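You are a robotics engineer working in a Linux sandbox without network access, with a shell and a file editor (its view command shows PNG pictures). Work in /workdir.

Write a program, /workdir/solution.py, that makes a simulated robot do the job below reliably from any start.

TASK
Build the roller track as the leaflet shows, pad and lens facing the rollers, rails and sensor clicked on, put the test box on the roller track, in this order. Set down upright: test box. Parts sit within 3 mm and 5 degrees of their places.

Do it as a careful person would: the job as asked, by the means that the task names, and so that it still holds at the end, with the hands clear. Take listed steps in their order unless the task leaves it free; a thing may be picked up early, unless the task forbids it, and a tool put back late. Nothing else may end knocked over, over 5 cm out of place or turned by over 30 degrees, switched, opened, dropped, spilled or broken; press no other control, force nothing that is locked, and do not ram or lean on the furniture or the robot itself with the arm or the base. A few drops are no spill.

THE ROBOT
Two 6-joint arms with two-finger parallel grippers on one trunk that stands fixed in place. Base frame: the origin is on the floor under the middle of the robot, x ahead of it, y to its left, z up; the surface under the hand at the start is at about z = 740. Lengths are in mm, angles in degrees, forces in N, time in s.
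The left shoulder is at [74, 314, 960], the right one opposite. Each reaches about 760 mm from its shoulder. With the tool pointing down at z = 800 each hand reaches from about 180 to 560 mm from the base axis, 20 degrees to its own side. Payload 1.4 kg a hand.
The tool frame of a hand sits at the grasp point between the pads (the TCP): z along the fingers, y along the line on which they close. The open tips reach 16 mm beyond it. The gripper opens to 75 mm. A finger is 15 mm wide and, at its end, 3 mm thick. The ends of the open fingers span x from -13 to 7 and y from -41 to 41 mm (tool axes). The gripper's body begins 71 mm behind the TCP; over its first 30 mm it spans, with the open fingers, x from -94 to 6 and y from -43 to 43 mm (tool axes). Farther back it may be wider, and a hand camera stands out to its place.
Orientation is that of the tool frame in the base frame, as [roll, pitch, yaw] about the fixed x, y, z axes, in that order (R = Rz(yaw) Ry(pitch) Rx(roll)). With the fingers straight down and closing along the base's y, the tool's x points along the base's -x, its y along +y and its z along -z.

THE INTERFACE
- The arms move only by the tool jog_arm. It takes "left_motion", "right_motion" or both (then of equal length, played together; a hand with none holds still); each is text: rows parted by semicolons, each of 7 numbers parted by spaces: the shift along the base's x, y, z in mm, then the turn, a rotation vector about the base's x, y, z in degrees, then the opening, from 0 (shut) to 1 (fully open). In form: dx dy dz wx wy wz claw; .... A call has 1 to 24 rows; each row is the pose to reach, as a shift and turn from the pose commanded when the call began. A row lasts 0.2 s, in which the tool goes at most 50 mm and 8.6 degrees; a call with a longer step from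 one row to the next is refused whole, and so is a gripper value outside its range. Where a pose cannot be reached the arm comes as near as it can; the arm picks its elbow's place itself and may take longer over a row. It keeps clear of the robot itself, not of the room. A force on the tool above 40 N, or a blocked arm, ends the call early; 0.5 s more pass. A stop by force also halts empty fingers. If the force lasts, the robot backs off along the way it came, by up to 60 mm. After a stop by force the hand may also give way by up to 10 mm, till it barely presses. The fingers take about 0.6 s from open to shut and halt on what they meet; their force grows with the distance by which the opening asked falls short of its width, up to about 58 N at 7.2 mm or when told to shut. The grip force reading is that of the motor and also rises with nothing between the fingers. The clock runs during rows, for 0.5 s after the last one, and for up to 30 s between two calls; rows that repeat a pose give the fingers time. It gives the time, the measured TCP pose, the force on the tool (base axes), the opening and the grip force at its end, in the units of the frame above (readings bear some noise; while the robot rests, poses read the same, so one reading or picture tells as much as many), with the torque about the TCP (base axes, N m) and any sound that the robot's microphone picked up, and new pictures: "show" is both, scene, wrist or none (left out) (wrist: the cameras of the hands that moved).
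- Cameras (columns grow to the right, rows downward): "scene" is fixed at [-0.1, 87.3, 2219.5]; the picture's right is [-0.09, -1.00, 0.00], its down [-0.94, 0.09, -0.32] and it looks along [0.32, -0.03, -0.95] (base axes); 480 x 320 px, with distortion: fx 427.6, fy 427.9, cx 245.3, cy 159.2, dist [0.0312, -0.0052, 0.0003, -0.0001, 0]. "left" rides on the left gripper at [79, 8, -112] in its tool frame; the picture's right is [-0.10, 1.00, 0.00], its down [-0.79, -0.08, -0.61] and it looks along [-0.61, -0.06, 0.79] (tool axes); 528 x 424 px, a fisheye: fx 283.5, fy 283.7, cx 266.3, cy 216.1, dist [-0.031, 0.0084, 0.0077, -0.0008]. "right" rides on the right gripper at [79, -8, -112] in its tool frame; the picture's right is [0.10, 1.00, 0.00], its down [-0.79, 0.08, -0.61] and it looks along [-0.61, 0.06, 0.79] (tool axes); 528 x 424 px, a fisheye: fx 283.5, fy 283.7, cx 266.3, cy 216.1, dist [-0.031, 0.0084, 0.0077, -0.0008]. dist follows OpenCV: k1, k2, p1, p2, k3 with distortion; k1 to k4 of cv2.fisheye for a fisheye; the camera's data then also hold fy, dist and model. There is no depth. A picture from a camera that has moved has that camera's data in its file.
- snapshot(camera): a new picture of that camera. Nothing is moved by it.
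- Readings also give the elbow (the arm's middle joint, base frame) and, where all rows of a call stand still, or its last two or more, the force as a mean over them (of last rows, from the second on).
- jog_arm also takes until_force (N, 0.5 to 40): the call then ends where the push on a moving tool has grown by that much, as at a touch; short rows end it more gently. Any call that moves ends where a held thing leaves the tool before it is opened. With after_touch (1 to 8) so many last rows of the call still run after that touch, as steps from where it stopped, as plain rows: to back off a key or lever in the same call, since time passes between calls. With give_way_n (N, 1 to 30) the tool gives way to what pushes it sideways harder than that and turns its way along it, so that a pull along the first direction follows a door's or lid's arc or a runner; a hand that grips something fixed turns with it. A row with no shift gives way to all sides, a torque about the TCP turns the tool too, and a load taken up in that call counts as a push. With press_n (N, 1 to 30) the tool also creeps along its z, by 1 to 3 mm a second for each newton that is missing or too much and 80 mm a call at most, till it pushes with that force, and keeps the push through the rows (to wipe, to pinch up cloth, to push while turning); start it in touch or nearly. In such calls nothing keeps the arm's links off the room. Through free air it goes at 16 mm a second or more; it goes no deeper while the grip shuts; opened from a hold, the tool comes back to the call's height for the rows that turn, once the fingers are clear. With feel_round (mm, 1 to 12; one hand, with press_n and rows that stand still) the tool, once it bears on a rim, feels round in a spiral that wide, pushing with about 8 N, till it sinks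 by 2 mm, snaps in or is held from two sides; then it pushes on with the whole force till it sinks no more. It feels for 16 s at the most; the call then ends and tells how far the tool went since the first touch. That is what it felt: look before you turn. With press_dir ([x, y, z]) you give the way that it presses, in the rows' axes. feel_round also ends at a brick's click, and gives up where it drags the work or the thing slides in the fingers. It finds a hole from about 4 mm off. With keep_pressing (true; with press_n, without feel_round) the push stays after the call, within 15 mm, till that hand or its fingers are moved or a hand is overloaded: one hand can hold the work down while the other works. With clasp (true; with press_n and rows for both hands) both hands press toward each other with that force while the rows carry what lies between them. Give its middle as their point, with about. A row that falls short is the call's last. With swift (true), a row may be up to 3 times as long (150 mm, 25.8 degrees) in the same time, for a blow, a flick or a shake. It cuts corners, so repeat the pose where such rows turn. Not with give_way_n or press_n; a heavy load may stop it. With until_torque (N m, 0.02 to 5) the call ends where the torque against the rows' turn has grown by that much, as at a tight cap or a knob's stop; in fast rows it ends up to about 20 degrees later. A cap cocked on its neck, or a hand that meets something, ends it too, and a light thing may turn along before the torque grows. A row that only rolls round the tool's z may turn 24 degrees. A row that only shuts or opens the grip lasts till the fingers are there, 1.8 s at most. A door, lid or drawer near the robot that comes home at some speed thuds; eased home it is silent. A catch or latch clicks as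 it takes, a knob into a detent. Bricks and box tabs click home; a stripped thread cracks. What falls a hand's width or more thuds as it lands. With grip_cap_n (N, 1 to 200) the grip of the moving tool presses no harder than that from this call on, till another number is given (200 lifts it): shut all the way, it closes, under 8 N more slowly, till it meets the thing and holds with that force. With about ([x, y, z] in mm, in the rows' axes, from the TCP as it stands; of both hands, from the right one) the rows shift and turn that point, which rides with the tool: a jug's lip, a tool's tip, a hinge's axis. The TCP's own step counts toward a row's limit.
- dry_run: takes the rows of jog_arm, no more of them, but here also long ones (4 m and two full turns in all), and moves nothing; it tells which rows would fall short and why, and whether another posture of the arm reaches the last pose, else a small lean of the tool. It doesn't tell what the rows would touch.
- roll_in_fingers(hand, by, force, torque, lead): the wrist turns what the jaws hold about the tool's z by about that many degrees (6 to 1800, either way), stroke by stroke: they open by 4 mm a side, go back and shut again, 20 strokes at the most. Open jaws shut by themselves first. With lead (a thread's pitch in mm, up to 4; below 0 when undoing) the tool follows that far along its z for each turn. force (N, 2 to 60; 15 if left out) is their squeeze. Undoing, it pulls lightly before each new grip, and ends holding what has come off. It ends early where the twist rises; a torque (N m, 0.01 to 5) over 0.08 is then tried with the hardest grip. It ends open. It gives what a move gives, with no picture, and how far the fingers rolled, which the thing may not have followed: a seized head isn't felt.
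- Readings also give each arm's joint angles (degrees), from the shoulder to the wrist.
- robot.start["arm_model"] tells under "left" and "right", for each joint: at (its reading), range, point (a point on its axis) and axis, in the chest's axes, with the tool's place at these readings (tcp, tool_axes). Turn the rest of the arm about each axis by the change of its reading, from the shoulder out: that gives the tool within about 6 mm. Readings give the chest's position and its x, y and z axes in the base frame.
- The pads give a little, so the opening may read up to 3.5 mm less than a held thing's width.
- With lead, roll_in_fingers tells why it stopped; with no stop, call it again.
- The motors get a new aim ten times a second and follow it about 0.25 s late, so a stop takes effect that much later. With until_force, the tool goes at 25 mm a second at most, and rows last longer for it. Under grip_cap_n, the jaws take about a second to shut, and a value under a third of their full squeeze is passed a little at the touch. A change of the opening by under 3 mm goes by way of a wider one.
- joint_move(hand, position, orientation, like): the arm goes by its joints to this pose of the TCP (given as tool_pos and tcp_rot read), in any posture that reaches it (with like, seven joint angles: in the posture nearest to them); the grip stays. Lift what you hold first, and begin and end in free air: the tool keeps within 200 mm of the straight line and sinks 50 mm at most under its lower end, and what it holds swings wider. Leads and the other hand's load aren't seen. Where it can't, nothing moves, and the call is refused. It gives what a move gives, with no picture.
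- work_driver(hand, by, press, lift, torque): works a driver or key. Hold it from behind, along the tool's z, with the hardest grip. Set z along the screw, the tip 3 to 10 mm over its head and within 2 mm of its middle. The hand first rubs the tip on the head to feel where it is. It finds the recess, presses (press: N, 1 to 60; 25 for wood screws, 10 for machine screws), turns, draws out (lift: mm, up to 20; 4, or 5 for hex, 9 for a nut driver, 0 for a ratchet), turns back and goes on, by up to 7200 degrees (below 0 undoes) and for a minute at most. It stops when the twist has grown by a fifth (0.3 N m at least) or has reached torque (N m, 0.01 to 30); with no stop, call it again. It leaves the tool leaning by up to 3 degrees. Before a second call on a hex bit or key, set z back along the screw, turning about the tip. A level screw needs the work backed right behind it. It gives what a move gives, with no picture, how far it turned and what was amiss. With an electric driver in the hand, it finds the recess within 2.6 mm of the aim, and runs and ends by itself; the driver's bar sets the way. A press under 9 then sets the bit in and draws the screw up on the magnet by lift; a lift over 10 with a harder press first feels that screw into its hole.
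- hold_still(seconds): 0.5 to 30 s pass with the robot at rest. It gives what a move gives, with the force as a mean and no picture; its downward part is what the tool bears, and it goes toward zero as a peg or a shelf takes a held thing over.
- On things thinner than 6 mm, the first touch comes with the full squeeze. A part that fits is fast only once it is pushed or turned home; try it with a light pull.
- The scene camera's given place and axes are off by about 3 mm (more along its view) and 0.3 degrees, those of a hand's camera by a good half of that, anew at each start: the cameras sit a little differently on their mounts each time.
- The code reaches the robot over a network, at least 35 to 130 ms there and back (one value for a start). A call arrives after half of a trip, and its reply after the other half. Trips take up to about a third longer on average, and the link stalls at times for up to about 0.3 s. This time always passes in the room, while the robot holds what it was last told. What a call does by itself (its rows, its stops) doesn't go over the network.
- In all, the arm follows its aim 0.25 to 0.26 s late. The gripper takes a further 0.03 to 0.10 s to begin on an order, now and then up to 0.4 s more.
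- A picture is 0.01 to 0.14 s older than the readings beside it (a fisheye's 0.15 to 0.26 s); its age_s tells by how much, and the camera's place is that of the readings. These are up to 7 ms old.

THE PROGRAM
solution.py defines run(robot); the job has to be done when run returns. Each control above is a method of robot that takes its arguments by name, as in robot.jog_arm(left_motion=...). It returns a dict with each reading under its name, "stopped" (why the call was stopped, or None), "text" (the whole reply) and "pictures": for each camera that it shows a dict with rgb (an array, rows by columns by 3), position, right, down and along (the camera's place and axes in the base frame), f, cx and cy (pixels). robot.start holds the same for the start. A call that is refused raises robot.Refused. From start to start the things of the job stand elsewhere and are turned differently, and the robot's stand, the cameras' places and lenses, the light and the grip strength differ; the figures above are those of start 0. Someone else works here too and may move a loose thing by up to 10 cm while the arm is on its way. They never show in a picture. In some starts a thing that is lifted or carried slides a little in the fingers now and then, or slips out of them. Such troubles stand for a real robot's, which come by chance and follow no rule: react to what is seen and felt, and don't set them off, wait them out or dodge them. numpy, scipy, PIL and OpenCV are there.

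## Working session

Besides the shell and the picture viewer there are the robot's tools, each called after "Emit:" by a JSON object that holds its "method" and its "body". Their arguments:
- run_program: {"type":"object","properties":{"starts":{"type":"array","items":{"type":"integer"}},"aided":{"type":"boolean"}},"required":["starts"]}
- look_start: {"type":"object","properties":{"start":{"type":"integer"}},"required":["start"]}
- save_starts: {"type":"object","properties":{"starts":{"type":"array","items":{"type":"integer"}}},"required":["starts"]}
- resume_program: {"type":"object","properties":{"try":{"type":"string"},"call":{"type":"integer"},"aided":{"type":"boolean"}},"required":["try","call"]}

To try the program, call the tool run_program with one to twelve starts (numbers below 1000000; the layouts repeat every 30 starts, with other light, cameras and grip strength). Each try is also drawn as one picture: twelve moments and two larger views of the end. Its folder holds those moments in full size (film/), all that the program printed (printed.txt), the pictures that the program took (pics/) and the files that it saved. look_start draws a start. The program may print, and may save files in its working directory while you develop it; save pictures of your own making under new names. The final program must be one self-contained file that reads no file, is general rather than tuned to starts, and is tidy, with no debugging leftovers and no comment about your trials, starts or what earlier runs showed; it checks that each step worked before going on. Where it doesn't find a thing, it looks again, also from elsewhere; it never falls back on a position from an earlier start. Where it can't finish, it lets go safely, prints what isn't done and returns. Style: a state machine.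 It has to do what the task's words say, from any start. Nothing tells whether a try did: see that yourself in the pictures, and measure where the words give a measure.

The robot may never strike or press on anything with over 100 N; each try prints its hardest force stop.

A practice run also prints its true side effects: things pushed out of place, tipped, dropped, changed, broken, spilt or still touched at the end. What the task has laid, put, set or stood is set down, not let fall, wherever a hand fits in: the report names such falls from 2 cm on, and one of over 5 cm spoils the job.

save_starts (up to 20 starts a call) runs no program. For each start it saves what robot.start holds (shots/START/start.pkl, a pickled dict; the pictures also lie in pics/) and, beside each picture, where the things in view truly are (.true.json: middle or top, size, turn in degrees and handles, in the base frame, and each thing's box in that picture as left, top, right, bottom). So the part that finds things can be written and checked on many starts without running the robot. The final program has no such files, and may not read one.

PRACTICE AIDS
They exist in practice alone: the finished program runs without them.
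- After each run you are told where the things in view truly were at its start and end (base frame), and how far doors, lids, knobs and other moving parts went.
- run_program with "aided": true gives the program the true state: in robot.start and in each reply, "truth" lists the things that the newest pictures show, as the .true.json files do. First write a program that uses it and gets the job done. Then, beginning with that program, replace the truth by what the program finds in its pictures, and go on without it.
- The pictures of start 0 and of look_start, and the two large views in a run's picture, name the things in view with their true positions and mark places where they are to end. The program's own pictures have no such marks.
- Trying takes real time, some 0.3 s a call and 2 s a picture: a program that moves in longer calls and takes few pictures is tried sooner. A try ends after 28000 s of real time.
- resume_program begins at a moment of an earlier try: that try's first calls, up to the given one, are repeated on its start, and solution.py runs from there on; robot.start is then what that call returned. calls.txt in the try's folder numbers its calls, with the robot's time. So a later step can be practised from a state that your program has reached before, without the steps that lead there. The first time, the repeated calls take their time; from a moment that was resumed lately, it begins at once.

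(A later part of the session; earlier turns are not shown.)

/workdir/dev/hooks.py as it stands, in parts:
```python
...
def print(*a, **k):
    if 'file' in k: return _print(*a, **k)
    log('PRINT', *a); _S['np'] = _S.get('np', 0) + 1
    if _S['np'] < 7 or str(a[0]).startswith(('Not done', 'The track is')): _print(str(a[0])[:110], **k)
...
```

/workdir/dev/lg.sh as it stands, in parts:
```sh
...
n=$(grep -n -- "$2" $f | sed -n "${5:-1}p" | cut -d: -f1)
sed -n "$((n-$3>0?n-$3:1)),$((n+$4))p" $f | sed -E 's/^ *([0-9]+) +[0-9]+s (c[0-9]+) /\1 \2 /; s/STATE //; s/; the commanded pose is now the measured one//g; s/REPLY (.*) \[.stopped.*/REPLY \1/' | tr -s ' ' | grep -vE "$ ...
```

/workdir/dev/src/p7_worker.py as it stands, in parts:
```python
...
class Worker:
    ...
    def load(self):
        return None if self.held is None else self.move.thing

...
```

Emit:
{"method": "run_program", "body": {"starts": [36006,36036,36066,36096,36121,36152], "aided": true}}

```text
start 36006: the program ran to its end; ended at 178 s after 91 calls; force stops 0; side effects: none; picture: runs/038_start36006/film.png
truly, at the start (base frame, mm): track roller middle [335.0, 168.0, 766.0], turned -162.0 degrees; track roller middle [375.0, 181.0, 766.0], turned -162.0 degrees; track roller middle [455.0, 206.0, 766.0], turned -162.0 degrees; track roller middle [495.0, 219.0, 766.0], turned -162.0 degrees; track roller middle [535.0, 232.0, 766.0], turned -162.0 degrees; brake roller middle [415.0, 193.0, 766.0], turned -162.0 degrees; track roller middle [575.0, 245.0, 766.0], turned -162.0 degrees; end stop middle [467.0, -105.0, 771.0], turned 3.0 degrees; guide rail middle [265.0, -432.0, 753.0], turned 88.0 degrees; guide rail middle [293.0, -97.0, 753.0], turned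 -98.0 degrees; photo sensor middle [594.0, -494.0, 765.0], turned -120.0 degrees; test box middle [493.0, -343.0, 775.0], turned 100.0 degrees; roller track top [455.0, -91.0, 796.0], turned -90.0 degrees; roller cradle middle [455.0, 206.0, 754.0], turned -72.0 degrees; leaflet middle [703.0, -196.0, 873.0], turned -85.0 degrees
truly, at the end (base frame, mm): track roller middle [335.0, 168.0, 766.0], turned -162.0 degrees; track roller middle [375.0, 181.0, 766.0], turned -162.0 degrees; track roller middle [455.0, 206.0, 766.0], turned -162.0 degrees; track roller middle [495.0, 219.0, 766.0], turned -162.0 degrees; track roller middle [535.0, 232.0, 766.0], turned -162.0 degrees; brake roller middle [415.0, 193.0, 766.0], turned -162.0 degrees; track roller middle [575.0, 245.0, 766.0], turned -162.0 degrees; end stop middle [467.0, -105.0, 771.0], turned 3.0 degrees; guide rail middle [265.0, -432.0, 753.0], turned 88.0 degrees; guide rail middle [293.0, -97.0, 753.0], turned -98.0 degrees; photo sensor middle [555.0, -154.0, 823.0], turned -85.0 degrees; test box middle [493.0, -343.0, 775.0], turned 100.0 degrees; roller track top [455.0, -91.0, 796.0], turned -90.0 degrees
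askew 5
[{'name': 'photo sensor', 'centre': [555.0, -154.0, 823.0], 'size': [22.0, 18.0, 50.0], 'yaw': -85.0, 'tilt': 0, 'foot_top_z': [798.0, 848.0]}]
Not done: track roller, track roller, track roller, track roller, track roller, track roller, brake roller, gu

start 36036: the program ran to its end; ended at 124 s after 85 calls; force stops 0; side effects: none; picture: runs/038_start36036/film.png
truly, at the start (base frame, mm): track roller middle [335.0, 168.0, 766.0], turned -162.0 degrees; track roller middle [375.0, 181.0, 766.0], turned -162.0 degrees; track roller middle [455.0, 206.0, 766.0], turned -162.0 degrees; track roller middle [495.0, 219.0, 766.0], turned -162.0 degrees; track roller middle [535.0, 232.0, 766.0], turned -162.0 degrees; brake roller middle [415.0, 193.0, 766.0], turned -162.0 degrees; track roller middle [575.0, 245.0, 766.0], turned -162.0 degrees; end stop middle [467.0, -105.0, 771.0], turned 3.0 degrees; guide rail middle [265.0, -432.0, 753.0], turned 88.0 degrees; guide rail middle [293.0, -97.0, 753.0], turned -98.0 degrees; photo sensor middle [594.0, -494.0, 765.0], turned -120.0 degrees; test box middle [493.0, -343.0, 775.0], turned 100.0 degrees; roller track top [455.0, -91.0, 796.0], turned -90.0 degrees; roller cradle middle [455.0, 206.0, 754.0], turned -72.0 degrees; leaflet middle [703.0, -196.0, 873.0], turned -85.0 degrees
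truly, at the end (base frame, mm): track roller middle [335.0, 168.0, 766.0], turned -162.0 degrees; track roller middle [375.0, 181.0, 766.0], turned -162.0 degrees; track roller middle [455.0, 206.0, 766.0], turned -162.0 degrees; track roller middle [495.0, 219.0, 766.0], turned -162.0 degrees; track roller middle [535.0, 232.0, 766.0], turned -162.0 degrees; brake roller middle [415.0, 193.0, 766.0], turned -162.0 degrees; track roller middle [575.0, 245.0, 766.0], turned -162.0 degrees; end stop middle [467.0, -105.0, 771.0], turned 3.0 degrees; guide rail middle [265.0, -432.0, 753.0], turned 88.0 degrees; guide rail middle [293.0, -97.0, 753.0], turned -98.0 degrees; photo sensor middle [555.0, -154.0, 823.0], turned -94.0 degrees; test box middle [493.0, -343.0, 775.0], turned 100.0 degrees; roller track top [455.0, -91.0, 796.0], turned -90.0 degrees
askew -5
[{'name': 'photo sensor', 'centre': [555.0, -154.0, 823.0], 'size': [22.0, 18.0, 50.0], 'yaw': -94.0, 'tilt': 0, 'foot_top_z': [798.0, 848.0]}]
Not done: track roller, track roller, track roller, track roller, track roller, track roller, brake roller, gu

start 36066: the program ran to its end; ended at 99 s after 60 calls; force stops 0; side effects: none; picture: runs/038_start36066/film.png
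truly, at the start (base frame, mm): track roller middle [335.0, 168.0, 766.0], turned -162.0 degrees; track roller middle [375.0, 181.0, 766.0], turned -162.0 degrees; track roller middle [455.0, 206.0, 766.0], turned -162.0 degrees; track roller middle [495.0, 219.0, 766.0], turned -162.0 degrees; track roller middle [535.0, 232.0, 766.0], turned -162.0 degrees; brake roller middle [415.0, 193.0, 766.0], turned -162.0 degrees; track roller middle [575.0, 245.0, 766.0], turned -162.0 degrees; end stop middle [467.0, -105.0, 771.0], turned 3.0 degrees; guide rail middle [265.0, -432.0, 753.0], turned 88.0 degrees; guide rail middle [293.0, -97.0, 753.0], turned -98.0 degrees; photo sensor middle [594.0, -494.0, 765.0], turned -120.0 degrees; test box middle [493.0, -343.0, 775.0], turned 100.0 degrees; roller track top [455.0, -91.0, 796.0], turned -90.0 degrees; roller cradle middle [455.0, 206.0, 754.0], turned -72.0 degrees; leaflet middle [703.0, -196.0, 873.0], turned -85.0 degrees
truly, at the end (base frame, mm): track roller middle [335.0, 168.0, 766.0], turned -162.0 degrees; track roller middle [375.0, 181.0, 766.0], turned -162.0 degrees; track roller middle [455.0, 206.0, 766.0], turned -162.0 degrees; track roller middle [495.0, 219.0, 766.0], turned -162.0 degrees; track roller middle [535.0, 232.0, 766.0], turned -162.0 degrees; brake roller middle [415.0, 193.0, 766.0], turned -162.0 degrees; track roller middle [575.0, 245.0, 766.0], turned -162.0 degrees; end stop middle [467.0, -105.0, 771.0], turned 3.0 degrees; guide rail middle [265.0, -432.0, 753.0], turned 88.0 degrees; guide rail middle [293.0, -97.0, 753.0], turned -98.0 degrees; photo sensor middle [555.0, -154.0, 823.0], turned -82.0 degrees; test box middle [493.0, -343.0, 775.0], turned 100.0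 degrees; roller track top [455.0, -91.0, 796.0], turned -90.0 degrees
askew 8
[{'name': 'photo sensor', 'centre': [555.0, -154.0, 823.0], 'size': [22.0, 18.0, 50.0], 'yaw': -82.0, 'tilt': 0, 'foot_top_z': [798.0, 848.0]}]
Not done: track roller, track roller, track roller, track roller, track roller, track roller, brake roller, gu

start 36096: the program ran to its end; ended at 93 s after 61 calls; force stops 0; side effects: none; picture: runs/038_start36096/film.png
truly, at the start (base frame, mm): track roller middle [335.0, 168.0, 766.0], turned -162.0 degrees; track roller middle [375.0, 181.0, 766.0], turned -162.0 degrees; track roller middle [455.0, 206.0, 766.0], turned -162.0 degrees; track roller middle [495.0, 219.0, 766.0], turned -162.0 degrees; track roller middle [535.0, 232.0, 766.0], turned -162.0 degrees; brake roller middle [415.0, 193.0, 766.0], turned -162.0 degrees; track roller middle [575.0, 245.0, 766.0], turned -162.0 degrees; end stop middle [467.0, -105.0, 771.0], turned 3.0 degrees; guide rail middle [265.0, -432.0, 753.0], turned 88.0 degrees; guide rail middle [293.0, -97.0, 753.0], turned -98.0 degrees; photo sensor middle [594.0, -494.0, 765.0], turned -120.0 degrees; test box middle [493.0, -343.0, 775.0], turned 100.0 degrees; roller track top [455.0, -91.0, 796.0], turned -90.0 degrees; roller cradle middle [455.0, 206.0, 754.0], turned -72.0 degrees; leaflet middle [703.0, -196.0, 873.0], turned -85.0 degrees
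truly, at the end (base frame, mm): track roller middle [335.0, 168.0, 766.0], turned -162.0 degrees; track roller middle [375.0, 181.0, 766.0], turned -162.0 degrees; track roller middle [455.0, 206.0, 766.0], turned -162.0 degrees; track roller middle [495.0, 219.0, 766.0], turned -162.0 degrees; track roller middle [535.0, 232.0, 766.0], turned -162.0 degrees; brake roller middle [415.0, 193.0, 766.0], turned -162.0 degrees; track roller middle [575.0, 245.0, 766.0], turned -162.0 degrees; end stop middle [467.0, -105.0, 771.0], turned 3.0 degrees; guide rail middle [265.0, -432.0, 753.0], turned 88.0 degrees; guide rail middle [293.0, -97.0, 753.0], turned -98.0 degrees; photo sensor middle [555.0, -154.0, 823.0], turned -98.0 degrees; test box middle [493.0, -343.0, 775.0], turned 100.0 degrees; roller track top [455.0, -91.0, 796.0], turned -90.0 degrees
askew -8
[{'name': 'photo sensor', 'centre': [555.0, -154.0, 823.0], 'size': [22.0, 18.0, 50.0], 'yaw': -98.0, 'tilt': 0, 'foot_top_z': [798.0, 848.0]}]
Not done: track roller, track roller, track roller, track roller, track roller, track roller, brake roller, gu

start 36121: the program ran to its end; ended at 316 s after 273 calls; force stops 0; side effects: none; picture: runs/038_start36121/film.png
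truly, at the start (base frame, mm): track roller middle [355.0, 254.0, 766.0], turned -153.0 degrees; track roller middle [392.0, 273.0, 766.0], turned -153.0 degrees; track roller middle [467.0, 311.0, 766.0], turned -153.0 degrees; track roller middle [504.0, 331.0, 766.0], turned -153.0 degrees; track roller middle [541.0, 350.0, 766.0], turned -153.0 degrees; brake roller middle [429.0, 292.0, 766.0], turned -153.0 degrees; track roller middle [579.0, 369.0, 766.0], turned -153.0 degrees; end stop middle [597.0, -441.0, 771.0], turned -117.0 degrees; guide rail middle [292.0, -11.0, 753.0], turned 103.0 degrees; guide rail middle [213.0, -123.0, 753.0], turned -90.0 degrees; photo sensor middle [317.0, -238.0, 765.0], turned -38.0 degrees; test box middle [345.0, -405.0, 775.0], turned 113.0 degrees; roller track top [455.0, -41.0, 796.0], turned -90.0 degrees; roller cradle middle [466.0, 311.0, 754.0], turned -63.0 degrees
truly, at the end (base frame, mm): track roller middle [355.0, 254.0, 766.0], turned -153.0 degrees; track roller middle [392.0, 273.0, 766.0], turned -153.0 degrees; track roller middle [467.0, 311.0, 766.0], turned -153.0 degrees; track roller middle [504.0, 331.0, 766.0], turned -153.0 degrees; track roller middle [541.0, 350.0, 766.0], turned -153.0 degrees; brake roller middle [429.0, 292.0, 766.0], turned -153.0 degrees; track roller middle [579.0, 369.0, 766.0], turned -153.0 degrees; end stop middle [597.0, -441.0, 771.0], turned -117.0 degrees; guide rail middle [292.0, -11.0, 753.0], turned 103.0 degrees; guide rail middle [213.0, -123.0, 753.0], turned -90.0 degrees; photo sensor middle [555.0, -104.0, 823.0], turned -90.0 degrees; test box middle [345.0, -405.0, 775.0], turned 113.0 degrees; roller track top [455.0, -41.0, 796.0],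 turned -90.0 degrees
askew 12
find_post: the sensor does not find its post
find_post: the sensor does not find its post
find_post: the sensor does not find its post
[{'name': 'photo sensor', 'centre': [555.0, -104.0, 823.0], 'size': [22.0, 18.0, 50.0], 'yaw': -90.0, 'tilt': 0, 'foot_top_z': [798.0, 848.0]}]
Not done: track roller, track roller, track roller, track roller, track roller, track roller, brake roller, gu

start 36152: the program ran to its end; ended at 384 s after 315 calls; force stops 0; side effects: none; picture: runs/038_start36152/film.png
truly, at the start (base frame, mm): track roller middle [375.0, 442.0, 766.0], turned 173.0 degrees; track roller middle [417.0, 437.0, 766.0], turned 173.0 degrees; track roller middle [500.0, 427.0, 766.0], turned 173.0 degrees; track roller middle [542.0, 422.0, 766.0], turned 173.0 degrees; track roller middle [584.0, 417.0, 766.0], turned 173.0 degrees; brake roller middle [458.0, 432.0, 766.0], turned 173.0 degrees; track roller middle [625.0, 412.0, 766.0], turned 173.0 degrees; end stop middle [754.0, -204.0, 771.0], turned -119.0 degrees; guide rail middle [347.0, 89.0, 753.0], turned -95.0 degrees; guide rail middle [437.0, 109.0, 753.0], turned -89.0 degrees; photo sensor middle [548.0, -211.0, 765.0], turned 97.0 degrees; test box middle [416.0, -203.0, 775.0], turned -104.0 degrees; roller track top [555.0, 109.0, 796.0], turned -90.0 degrees; roller cradle middle [499.0, 427.0, 754.0], turned -97.0 degrees
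truly, at the end (base frame, mm): track roller middle [375.0, 442.0, 766.0], turned 173.0 degrees; track roller middle [417.0, 437.0, 766.0], turned 173.0 degrees; track roller middle [500.0, 427.0, 766.0], turned 173.0 degrees; track roller middle [542.0, 422.0, 766.0], turned 173.0 degrees; track roller middle [584.0, 417.0, 766.0], turned 173.0 degrees; brake roller middle [458.0, 432.0, 766.0], turned 173.0 degrees; track roller middle [625.0, 412.0, 766.0], turned 173.0 degrees; end stop middle [754.0, -204.0, 771.0], turned -119.0 degrees; guide rail middle [347.0, 89.0, 753.0], turned -95.0 degrees; guide rail middle [437.0, 109.0, 753.0], turned -89.0 degrees; photo sensor middle [655.0, 46.0, 823.0], turned -90.0 degrees; test box middle [416.0, -203.0, 775.0], turned -104.0 degrees; roller track top [555.0, 109.0, 796.0], turned -90.0 degrees
askew -12
find_post: the sensor does not find its post
find_post: the sensor does not find its post
find_post: the sensor does not find its post
[{'name': 'photo sensor', 'centre': [655.0, 46.0, 823.0], 'size': [22.0, 18.0, 50.0], 'yaw': -90.0, 'tilt': 0, 'foot_top_z': [798.0, 848.0]}]
Not done: track roller, track roller, track roller, track roller, track roller, track roller, brake roller, gu
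```

```bash
cd /workdir/runs && for r in 038_start36006 038_start36036 038_start36066 038_start36096 038_start36121 038_start36152 037_start123456 037_start216; do echo == $r; grep -vE "DRY|colour" $r/log.txt | grep -B14 "seated" | tail -15 | sed -E 's/^ *([0-9]+) +[0-9]+s (c[0-9]+) /\2 /; s/STATE //' | tr -s ' ' | grep -E "feet|seated|fit|snap" | tail -7 | cut -c1-130; done
```

```text
== 038_start36006
c82 p20 fit n412 0.78 of 163 [-0.1 -0.2 -2.6 0.2 0.6 -0.2]
c82 p20 fit n2802 0.69 of 761 [ 0.1 0.4 0.2 -0.1 0.2 -0. ]
c82 p20 feet [0.4 0.9 1. ] turn [ 0.1 -0. -0.3]
c83 p20 REPLY None ['heard: snap']
c88 p21 fit n2802 0.71 of 732 [ 2.3 0.8 -4. 0.1 -2.7 -0. ]
c88 p21 fit n412 0.81 of 294 [ 0.4 0.7 -0.9 -1.4 -0.4 3.7]
c88 p21 seated [ 0.4 0.7 -0.9 -1.4 -0.4 3.7]
== 038_start36036
c77 p18 fit n412 0.76 of 177 [-0.1 0.1 0.2 -0. 0.2 -0.1]
c77 p18 fit n2802 0.72 of 698 [-0.4 1.6 1.8 -0.1 1.7 -0.2]
c77 p18 feet [0.6 0.4 1.5] turn [ 1.9 -0.1 -0.2]
c78 p18 REPLY None ['heard: snap']
c83 p19 fit n2802 0.71 of 661 [ 1.2 -1.9 -2.1 -0. -1.4 0.4]
c83 p19 fit n412 0.84 of 254 [-0.1 0.6 -1.1 -0.7 -0.1 -1.9]
c83 p19 seated [-0.1 0.6 -1.1 -0.7 -0.1 -1.9]
== 038_start36066
c52 p12 fit n412 0.79 of 156 [-1.5 -0.4 -0.8 -0.1 0. -0. ]
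c52 p12 fit n2802 0.74 of 835 [-0.2 -0.1 0.6 0. 0.2 0. ]
c52 p12 feet [0.3 0.4 1. ] turn [ 0.3 -0.2 0.1]
c53 p12 REPLY None ['heard: snap']
c58 p13 fit n2802 0.70 of 864 [ 2.6 0.3 -3. 0.1 -2. 0. ]
c58 p13 fit n412 0.84 of 294 [ 0.4 0.4 -0.7 -1.4 -0.3 6.2]
c58 p13 seated [ 0.4 0.4 -0.7 -1.4 -0.3 6.2]
== 038_start36096
c52 p12 fit n412 0.80 of 159 [-0.7 -0.3 0.9 -0. -0.1 -0. ]
c52 p12 fit n2802 0.74 of 724 [ 0.2 0.2 0.3 0. 0.2 -0. ]
c52 p12 feet [0.3 0.3 1.8] turn [ 0.3 0.3 -0.2]
c53 p12 REPLY None ['heard: snap']
c59 p13 fit n2802 0.67 of 801 [-0.6 -0.6 -0. -0.1 0.1 0.2]
c59 p13 fit n412 0.82 of 277 [-0.3 0.1 -0.4 0.8 -0.2 -4.8]
c59 p13 seated [-0.3 0.1 -0.4 0.8 -0.2 -4.8]
== 038_start36121
c265 p71 fit n412 0.78 of 158 [-0.3 -0.3 -1. -0.1 0.7 0. ]
c265 p71 fit n2802 0.66 of 717 [ 0.1 0.6 0.2 -0.1 0.2 -0. ]
c265 p71 feet [-0.1 0.6 0.4] turn [-0.2 -0. 0.1]
c266 p71 REPLY None ['heard: snap']
c271 p72 fit n2802 0.69 of 749 [ 2.2 -0.1 -1.7 -0.1 -1.3 0. ]
c271 p72 fit n412 0.82 of 255 [ 0.2 0.9 -1.2 -1.2 -0.3 -0.2]
c271 p72 seated [ 0.2 0.9 -1.2 -1.2 -0.3 -0.2]
== 038_start36152
c306 p78 fit n412 0.76 of 154 [ 0.5 0. -0.6 -0.1 -3.1 0.1]
c306 p78 fit n2802 0.70 of 573 [ 0.2 -1. -1. 0. -0.5 0.1]
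c306 p78 feet [0.6 1.6 0.5] turn [-0.6 -0.1 0.1]
c307 p78 REPLY None ['heard: snap']
c312 p79 fit n2802 0.70 of 133 [-0.1 0.5 -0.2 0.1 -0.1 -0.1]
c312 p79 fit n412 0.80 of 279 [-0.1 -1.4 0.3 -1.2 0.1 0.4]
c312 p79 seated [-0.1 -1.4 0.3 -1.2 0.1 0.4]
== 037_start123456
c57 p13 fit n412 0.80 of 158 [-1.7 -0.3 -0.4 -0. -0.1 -0. ]
c57 p13 fit n412 0.80 of 158 [-1.8 -0.3 -0.2 -0.1 -0. -0. ]
c57 p13 fit n2802 0.71 of 725 [ 0.1 0.2 0.3 0. 0.2 -0.1]
c57 p13 feet [0.3 0.2 0.2] turn [0.3 0. 0. ]
c63 p14 fit n2802 0.71 of 793 [ 3.1 0.4 -3.5 -0. -2.3 0.2]
c63 p14 fit n412 0.83 of 261 [ 0.2 0.6 -1.1 -1.7 -0.5 -0. ]
c63 p14 seated [ 0.2 0.6 -1.1 -1.7 -0.5 -0. ]
== 037_start216
c51 p11 fit n412 0.80 of 160 [-0.1 -0.2 0. -0.1 0.5 0. ]
c51 p11 fit n412 0.80 of 155 [-0.2 -0.2 0.2 -0.1 0.8 -0. ]
c51 p11 fit n2802 0.70 of 725 [-0. -0.2 0.1 0.2 0.1 0. ]
c51 p11 feet [0.3 0.5 0. ] turn [ 0.3 -0. -0.1]
c56 p12 fit n2802 0.67 of 809 [ 2.8 -1.3 -3.2 -0.1 -2.3 0.3]
c56 p12 fit n412 0.84 of 292 [ 0.3 0.8 -1.3 -1.6 -0.6 -0.6]
c56 p12 seated [ 0.3 0.8 -1.3 -1.6 -0.6 -0.6]
```

```bash
cd /workdir/dev && cat src/p3_vision.py; sed -n 140,262p src/p2_models.py
```

```text
# ---------------------------------------------------------------------------------------------
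# Edge fitting. M is always the pose of a shape in the camera's axes.
# ---------------------------------------------------------------------------------------------

def sample(image, uv):
    uv = np.asarray(uv, np.float32)
    return cv2.remap(image, uv[..., 0], uv[..., 1], cv2.INTER_LINEAR, borderMode=cv2.BORDER_REPLICATE)


class View:
    """A picture, its camera, a mask of the pixels that the robot does not cover, and how the table's grey shows."""

    def __init__(self, picture, grey=None):
        self.rgb = np.ascontiguousarray(picture['rgb'])
        self.smooth = cv2.GaussianBlur(self.rgb.astype(np.float32), (0, 0), 0.6)
        self.focal = np.array([picture['f'], picture.get('fy', picture['f'])])
        self.centre = np.array([picture['cx'], picture['cy']])
        self.bend, self.fisheye = np.asarray(picture['dist'], float), picture.get('model') == 'fisheye'
        U, _, Vt = np.linalg.svd(np.array([picture['right'], picture['down'], picture['along']], float).T)
        self.T = pose(picture['position'], U @ Vt)
        self.colours, self.free = {}, np.ones(self.rgb.shape[:2], np.uint8)
        if self.fisheye:
            rows, columns = np.indices(self.free.shape)
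            self.free[np.hypot(columns - self.centre[0], rows - self.centre[1]) > 1.02 * self.focal[0]] = 0
        self.grey = self.table_grey() if grey is None else grey

    def table_grey(self):
        uv = self.pixels(grid(range(200, 700, 10), span(500, 10), [TABLE]))
        table = sample(self.smooth, uv[self.sees(uv)][None])[0]
        return np.median(table[table.sum(1) >= np.percentile(table.sum(1), 35)], 0)

    def project(self, P):
        k = self.bend
        if self.fisheye:
            radius = np.maximum(np.hypot(P[..., 0], P[..., 1]), 1e-9)
            angle = np.minimum(np.arctan2(radius, P[..., 2]), 1.5)
            s = angle * angle
            scale = angle * (1 + s * (k[0] + s * (k[1] + s * (k[2] + s * k[3])))) / radius
            return P[..., :2] * scale[..., None] * self.focal + self.centre
        q = P[..., :2] / np.maximum(P[..., 2:], 1.0)
        s = np.minimum((q * q).sum(-1, keepdims=True), 2.0)
        skew = 2 * q * (q @ k[[3, 2]])[..., None] + s * k[[3, 2]]
        return (q * (1 + s * (k[0] + s * (k[1] + s * k[4]))) + skew) * self.focal + self.centre

    def pixels(self, points):
        """Where points of the base frame show."""
        return self.project(carry(inv(self.T), points))

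    def looks_down_on(self, T):
        way = self.T[:3, 3] - T[:3, 3]
        return way[2] > 0.75 * norm(way)

    def sees(self, uv):
        height, width = self.free.shape
        u, v = np.rint(uv[..., 0]).astype(int), np.rint(uv[..., 1]).astype(int)
        inside = (u > 2) & (v > 2) & (u < width - 3) & (v < height - 3)
        return inside & (self.free[np.clip(v, 0, height - 1), np.clip(u, 0, width - 1)] > 0)

    def cover(self, P, margin):
        """Takes the convex outline of points in camera axes out of the free pixels."""
        hull = cv2.convexHull(np.rint(np.clip(self.project(P), -2000, 2000)).astype(np.int32))
        cv2.fillConvexPoly(self.free, hull, 0)
        cv2.polylines(self.free, [hull], True, 0, 2 * margin + 1)

    def without(self, blocks):
        """A copy of the view with blocks (pose, low corner, high corner) covered."""
        view = copy.copy(self)
        view.free = self.free.copy()
        for T, low, high in blocks:
            corners = grid(*(np.linspace(a, b, 4) for a, b in zip(low, high)))
            view.cover(carry(inv(self.T) @ T, corners), 1)
        return view

    def cover_gripper(self, mount, opening):
        to_camera = inv(mount)
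        for side in (1, -1):
            sections = []
            for z, thick, back in FINGER:
                inner = opening / 2 + 0.04 * (16 - z)
                sections.append([(FINGER_FRONT, side * inner, z), (FINGER_FRONT, side * (inner + thick), z),
                                 (back, side * inner, z), (back, side * (inner + 3), z)])
            sections.append([(x, y, -66) for x, y, _ in sections[-1]])
            for pair in zip(sections, sections[1:]):
                self.cover(carry(to_camera, np.vstack(pair)), 2)
        for y in span(42, 14):
            self.cover(carry(to_camera, grid([-94, 6], [y - 7, y + 7], [-62, -90, -140])), 4)


def visible_edges(view, shape, M, others=()):
    """The shape's edge points that show, their pixels and the edges' normals there."""
    eye = inv(M)[:3, 3]
    points, tangents = shape.outline(eye)
    P = carry(M, points)
    uv = view.project(P)
    step = view.project(P + 0.2 * tangents @ M[:3, :3].T) - uv
    keep = np.flatnonzero(view.sees(uv) & (norm(step) * norm(P) > 0.06 * view.focal[0]))
    keep = keep[~shape.hides(eye, points[keep])]
    for other, M_other in others:
        back = inv(M_other)
        keep = keep[~other.hides(back[:3, 3], carry(back, P[keep]), 1.0)]
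    return points[keep], uv[keep], step[keep][:, ::-1] * [-1, 1] / norm(step[keep])[:, None]


def edges_near(view, uv, normal, reach):
    """Offsets and strengths of the picture's four strongest edges along each normal."""
    offsets = np.arange(-reach - 2, reach + 3.0)
    line = uv[:, None] + offsets[:, None] * normal[:, None]
    aside = 1.2 * normal[:, None, ::-1] * [1, -1]
    profile = sum(sample(view.smooth, line + k * aside) for k in (-1, 0, 1)) / 3
    slope = np.sqrt(((profile[:, 2:] - profile[:, :-2]) ** 2).mean(2)) / 2
    a, b, c = slope[:, :-2], slope[:, 1:-1], slope[:, 2:]
    peaks = np.where((b >= a) & (b > c) & view.sees(line[:, 2:-2]), b, 0)
    places = offsets[2:-2] + 0.5 * (a - c) / np.minimum(a - 2 * b + c, -1e-6)
    best = np.argsort(-peaks, axis=1)[:, :4]
    return np.take_along_axis(places, best, 1), np.take_along_axis(peaks, best, 1)


def soft_match(offsets, strengths, sigma):
    weights = np.clip((strengths - 1.5) / 5, 0, 1) * np.exp(-0.5 * np.minimum((offsets / sigma) ** 2, 60))
    total = weights.sum(1)
    return (weights * offsets).sum(1) / np.maximum(total, 1e-9), total / (total + 0.15)


def edge_maps(view, blur):
    """Edge strength in eight directions."""
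    gx, gy = cv2.Sobel(view.smooth, -1, 1, 0, scale=1 / 8), cv2.Sobel(view.smooth, -1, 0, 1, scale=1 / 8)
    xx, yy, xy = (gx * gx).mean(2), (gy * gy).mean(2), (gx * gy).mean(2)
    strength, angle = np.clip((np.sqrt(xx + yy) - 1.5) / 6, 0, 1) * view.free, np.arctan2(2 * xy, xx - yy)
    return np.stack([cv2.GaussianBlur((strength * np.cos(angle - k * np.pi / 4)).astype(np.float32), (0, 0), blur)
                     for k in range(8)])


def direction_index(normal):
    return np.rint(np.arctan2(normal[..., 1], normal[..., 0]) * 8 / np.pi).astype(int) % 8


def search(view, shape, M, about, moves, others=(), count=3):
    """The best few poses among M moved by each twist in moves, taken in the axes of the pose about."""
    points, uv, normal = visible_edges(view, shape, M, others)
    if len(points) < 8:
        return []
    every = slice(None, None, len(points) // 300 + 1)
    points, uv, direction = points[every], uv[every], direction_index(normal[every])
    maps = edge_maps(view, 1.5)
    flow = (view.project(carry(about @ twist(0.1 * np.eye(6)) @ inv(about) @ M, points)) - uv) * 10
    u, v = (np.clip(uv[:, i] + 0.5 + moves @ flow[:, :, i], 0, maps.shape[2 - i] - 1).astype(np.int32) for i in (0, 1))
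    score = maps[direction, v, u].mean(1)
    found = []
    for _ in range(count):
        best = score.argmax()
        found.append(about @ twist(moves[best]) @ inv(about) @ M)
        score[np.hypot(u[:, ::8] - u[best, ::8], v[:, ::8] - v[best, ::8]).mean(1) < 4] = -1
    return found


class Fit:
    """A shape's fitted pose M, the share of its edge points that found an edge, and their number."""

    def __init__(self, M, share=0.0, count=0):
        self.M, self.share, self.count = M, share, count

    def good(self, share=0.5, count=25):
        return self.share >= share and self.share * self.count >= count


def refine(view, shape, M, expected, about, spread, others=(), sigmas=(3, 2, 1.4, 1, 0.7, 0.7)):
    """Pulls M onto the picture's edges. It may leave expected by spread, in the axes of about."""
    stiffness = np.diag(4 / np.asarray(spread, float) ** 2)
    fit = Fit(M)
    for sigma in sigmas:
        points, uv, normal = visible_edges(view, shape, M, others)
        if len(points) < 8:
            return Fit(M)
        offsets, strengths = edges_near(view, uv, normal, int(2.5 * sigma + 1.5))
        nudged = view.project(carry(about @ twist(0.01 * np.eye(6)) @ inv(about) @ M, points))
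        J = ((nudged - uv) * normal).sum(-1).T / 0.01
        away, step = untwist(inv(about) @ M @ inv(expected) @ about), np.zeros(6)
        for _ in range(4):
            residual, weight = soft_match(offsets - (J @ step)[:, None], strengths, sigma)
            A = J.T * weight / (sigma + 0.5) ** 2
            step += np.linalg.solve(A @ J + stiffness, A @ residual - stiffness @ (away + step))
        M = about @ twist(step) @ inv(about) @ M
        fit = Fit(M, weight.mean(), len(weight))
    return fit


def best_fit(view, shape, starts, expected, about, spread, others=(), trust=0.0):
    """The best of the fits from several starts. To beat the first, another has to be better by trust."""
    fits = [refine(view, shape, M, expected, about, spread, others) for M in starts]
    most = max(fit.count for fit in fits)
    return max(fits, key=lambda fit: (fit.share + trust * (fit is fits[0])) * min(fit.count, 0.8 * most))
        boxes, lines = boxes + wall, lines + [e for e in edges if e[0][2] > 28.995 or e[1][2] > 28.995]
    return Shape(boxes, lines=lines, step=3)


def roller_shape():
    ends, rings = (1, -1), ((58.1, 11.3), (60, 9.35), (60, 4), (70.8, 3.5))
    return Shape(cylinders=[(1, (0, 0, 0), 12.5, 55.6)] + [(1, (0, 65.7 * s, 0), 4, 5.7) for s in ends],
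                 rings=[(1, (0, y * s, 0), radius) for s in ends for y, radius in rings], step=2)


def block_shape(half, extra=None, rings=(), step=2.5):
    boxes = [centred(*half)] + ([extra] if extra else [])
    return Shape(boxes, lines=[edge for box in boxes for edge in box_edges(box)], rings=rings, step=step)


def skin_of(half):
    """Points on the faces of a block, a little way in from its edges."""
    inner = [np.linspace(2.5 - h, h - 2.5, int(h / 4) + 2) for h in half]
    return np.vstack([grid(*inner[:axis], [-half[axis], half[axis]], *inner[axis + 1:]) for axis in range(3)])


@dataclass(eq=False)
class Kind:
    """What is known beforehand about one sort of part.

    length is its longest axis, stride a twist of which each part changes its looks about equally, turns are the
    poses in which it is the same, lies its poses on the table: upright, and then fallen.
    """
    name: str
    colour: str
    half: tuple                 # half its size
    shape: Shape
    grips: list                 # (closing axis, grip point, width, cost)
    entry: float                # how far it sinks into its seat
    feet: list                  # where it meets its seat
    wiggle: tuple               # how far it is rubbed about to find its seat: along x, along y, round z
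    aim: tuple                  # how near to its seat it has to be steered, along x and y
    play: tuple = (0, 0)        # whether its seat leaves it free along x and y
    click: bool = False
    front: bool = False         # whether it matters which way it faces
    marks: tuple = ()           # (colour, points) of what tells its front from its back, or its top from its foot
    round: bool = False
    gap: float = 10.0           # the room on each side between it and the open fingers
    squeeze: float = 200.0
    eye: tuple = None           # a point that the hand camera should see while it is held
    falls: tuple = ()           # the turns by which it can topple

    def __post_init__(self):
        self.half = np.array(self.half, float)
        self.length = np.eye(3)[self.half.argmax()]
        self.stride = np.r_[12, 12, 12, np.minimum(800 / np.sqrt(self.half @ self.half - self.half ** 2), 25)]
        self.marked_faces = [np.trunc(1.01 * points.mean(0) / self.half) for _, points in self.marks]
        self.turns = [turn(z=angle) for angle in ([0] if self.front else [0, 180])]
        self.lies = [raised(np.eye(4), self.half[2])] + [
            raised(turn(*fall), -carry(turn(*fall), self.shape.points)[:, 2].min()) for fall in self.falls]
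        if self.round:
            self.solids = [((0, 0, 0), (0, 49, 0), 12.5), ((0, 0, 0), (0, 68, 0), 4)]
            ridge = grid([0], span(50, 10), [12.5])
            self.skin = np.vstack([carry(turn(y=angle), ridge) for angle in range(0, 360, 30)])
            self.normals = self.skin * (1, 0, 1) / 12.5
        else:
            self.solids, self.skin = [((0, 0, 0), self.half, 0)], skin_of(self.half)
            self.normals = np.trunc(self.skin / self.half)

    def nearest_side(self, T):
        return max(self.lies[1:], key=lambda lie: lie[2, :3] @ T[2, :3])

    def nearest_lie(self, T):
        return max(self.lies, key=lambda lie: lie[2, :3] @ T[2, :3])


def roller_kind(name, colour):
    return Kind(name, colour, (12.5, 72, 12.5), roller_shape(), round=True, gap=5.5,
                grips=[(0, (0, y, z), 25, abs(y) / 10 + (z - 3) / 2) for y in (0, -22, 22) for z in (3, 9)],
                entry=25, feet=[(0, -67, 0), (0, 67, 0)], wiggle=(2.5, 1, 0.8), aim=(2.5, 1.4))


ROLLER = roller_kind('track roller', 'grey')
BRAKE = roller_kind('brake roller', 'blue')
RAIL = Kind('guide rail', 'blue', (142.5, 7, 13),
            block_shape((142.3, 7, 13), step=2,
                        rings=[(2, (x, 0, z), 3.85) for x in (-105, 105) for z in (-13, 13)] * 2),
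            grips=[(1, (x, 0, 8), 14, (x / 28) ** 2) for x in span(120, 15)], eye=(105, 0, 13),
            entry=13.5, feet=[(-105, 0, -13), (105, 0, -13)], wiggle=(3, 5, 0.7), aim=(2, 2.5), click=True,
            falls=((90, 0, 0), (-90, 0, 0)))
STOP = Kind('end stop', 'yellow', (7, 76, 31), block_shape((6.8, 75.5, 31), (-10.8, -6.8, -44, 44, -1, 25)),
            grips=([(0, (-2, y, 21), 18, abs(y) / 10) for y in (0, -25, 25)]
                   + [(0, (0, y, 21), 14, 25) for y in (-64, 64)]),
            entry=30, feet=[(0, -67, -31), (0, 67, -31)], wiggle=(3, 0, 1), aim=(2.5, 1.5), play=(0, 1),
            front=True, marks=[('dark', grid([-9.5], span(36, 9), [8, 14, 20]))], falls=((0, 90, 0), (0, -83, 0)))
SENSOR = Kind('photo sensor', 'orange', (11, 9, 25),
              block_shape((10.6, 8.7, 24.8), (-7.7, 7.7, -9.5, -8.7, 6.5, 22.2), [(2, (0, 3, 25.6), 1.8)], 1.2),
              grips=[(axis, (0, 0, z), width, 4 * axis + (z - 9) / 2)
                     for axis, width in ((0, 22), (1, 18)) for z in (9, 18)],
              entry=11, feet=[(0, 0, -25)], wiggle=(3.5, 3.5, 2), aim=(0.9, 0.9), click=True,
              front=True, marks=[('green', grid(span(0.7, 0.7), 3 + span(0.7, 0.7), [26]))],
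              falls=((90, 0, 0), (-90, 0, 0), (0, 90, 0), (0, -90, 0)))
BOX = Kind('test box', 'brown', (65, 27.5, 35), block_shape((64.6, 27.2, 35), step=3), squeeze=30,
           grips=[(1, (x, 0, 19), 55, abs(x) / 3) for x in (0, -20, 20)],
           entry=6, feet=[(0, 0, -35)], wiggle=(0, 0, 0), aim=(1.5, 1.5), play=(1, 1),
           marks=[('ink', grid(span(36, 3), [y], [5, 7, 9, 11])) for y in (-27.5, 27.5)],
           falls=((90, 0, 0), (-90, 0, 0)))
STOCK = {ROLLER: 6, BRAKE: 1, RAIL: 2, STOP: 1, BOX: 1, SENSOR: 1}
FRAME, CRADLE = frame_shape(), cradle_shape()

FRAME_SOLIDS = ([((15.5, y, 29), (171.5, 5, 28.7), 0) for y in (-67, 67)]
                + [((x, y, 58), (0, 0, 10.5), 3) for x in (-105, 105) for y in (-67, 67)]
                + [((x, 0, 8), (8, 62, 8.5), 0) for x in (-143, 135)]
                + [((63, 100, 29), (14, 12.5, 28.5), 0), ((63, 100, 63), (4, 4, 5.5), 0)])
CRADLE_SOLIDS = [((0, 0, 3.5), (145, 78, 3.5), 0)] + [((0, y, 14.5), (145, 5, 14.5), 0) for y in (-67, 67)]


def leaflet_steps():
    """The leaflet's order of work: each step is a kind of part and its seats in the frame."""
    return [(ROLLER, [pose((x, 0, AXLE_HEIGHT)) for x in np.delete(SLOT_X, BRAKE_SLOT)]),
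            (BRAKE, [pose((SLOT_X[BRAKE_SLOT], 0, AXLE_HEIGHT))]),
            (RAIL, [pose((0, y, 71)) for y in (67, -67)]),
            (STOP, [pose((161, 0, 59))]),
            (SENSOR, [pose((63, 100, 83))]),
            (BOX, [pose((0, 0, 91))])]


# The gripper, in tool axes. A finger's section is (z, thickness, x of its back edge).
```

```bash
cd /workdir/dev && cat pp.py | head -40; python3 -c "
import json;d=json.load(open('/workdir/runs/036_start123456/pics/401_right.json'));print(d)"; sed -n 1,60p src/p1_geometry.py | tail -48
```

```text
# pp.py run:pic[:colour] ... raw|overlay|colour map, env S scale, C crop (in rotated picture)
from load import *
s=float(os.environ.get('S',1)); crop=eval(os.environ.get('C','None')); ims=[]; cache={}
for a in sys.argv[1:]:
    r,i,*c=a.split(':'); n,st=r.split('_')
    if r not in cache: cache[r]=pickle.load(open(f'/workdir/runs/{n}_start{st}/pics.pkl','rb'))
    p=cache[r][int(i)]; im=p['pic']['rgb']
    if c and c[0]!='raw':
        v=View(p['pic'],p.get('grey',None if p['cam']=='scene' else np.array([160,160,160.])))
        if 'T' in p: v.T=p['T']; v.free=np.unpackbits(p['free'])[:v.free.size].reshape(v.free.shape)
        im=np.dstack([colours(v)[k]*255 for k in (c*3)[:3]]).astype('u1')
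    im=cv2.resize(im,None,fx=s,fy=s,interpolation=cv2.INTER_CUBIC)
    if not c:
      for k,f in enumerate(p['fits'][-int(os.environ.get('N',3)):]):
        for uv,w in zip(f['uv'],f['w']):
            cv2.circle(im,tuple(np.rint(((uv+.5)*s-.5)*16).astype(int).tolist()),10,((0,255,0),(0,255,255),(255,255,0))[k%3] if w>.5 else (255,0,0),-1,cv2.LINE_AA,4)
    if p['cam']!='scene': im=im[::-1,::-1]
    if crop: im=im[int(crop[1]*s):int(crop[3]*s),int(crop[0]*s):int(crop[2]*s)]
    im=np.ascontiguousarray(im); cv2.putText(im,a,(4,16),0,.55,(255,0,255),2); ims.append(im)
H=max(i.shape[0] for i in ims);W=max(i.shape[1] for i in ims)
ims=[np.pad(i,((0,H-i.shape[0]),(0,W-i.shape[1]),(0,0))) for i in ims]
vw.save('/tmp/a.png',vw.grid(ims,min(len(ims),max(1,1600//W))))
{'position': [439.1, -154.0, 908.5], 'right': [-0.0149, 0.9997, -0.0218], 'down': [0.4211, 0.026, 0.9066], 'along': [0.9068, 0.0044, -0.4214], 'f': 283.5, 'cx': 266.3, 'cy': 216.1, 'fy': 283.7, 'dist': [-0.031, 0.0084, 0.0077, -0.0008], 'model': 'fisheye', 'age_s': 0.183}
import cv2
import numpy as np
from scipy import fft, ndimage
from scipy.spatial.transform import Rotation

TABLE = 740.0


class Trouble(Exception):
    """A step did not have the effect that it should have."""


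# ---------------------------------------------------------------------------------------------
# Poses
# ---------------------------------------------------------------------------------------------

def rot(vector):
    vector = np.asarray(vector, float)
    return Rotation.from_rotvec(vector.reshape(-1, 3), degrees=True).as_matrix().reshape(vector.shape + (3,))


def rvec(R):
    return Rotation.from_matrix(R).as_rotvec(degrees=True)


def pose(p=(0, 0, 0), R=np.eye(3)):
    p, R = np.asarray(p, float), np.asarray(R, float)
    T = np.zeros(np.broadcast_shapes(p.shape[:-1], R.shape[:-2]) + (4, 4))
    T[..., :3, :3], T[..., :3, 3], T[..., 3, 3] = R, p, 1
    return T


def turn(x=0, y=0, z=0):
    return pose(R=rot((x, y, z)))


def flat(x, y, yaw, z=TABLE):
    return pose((x, y, z), rot((0, 0, yaw)))


def yaw_of(T):
    return np.degrees(np.arctan2(-T[0, 1], T[1, 1]))


def upright(T):
    return T[2, 2] > 0.9
```

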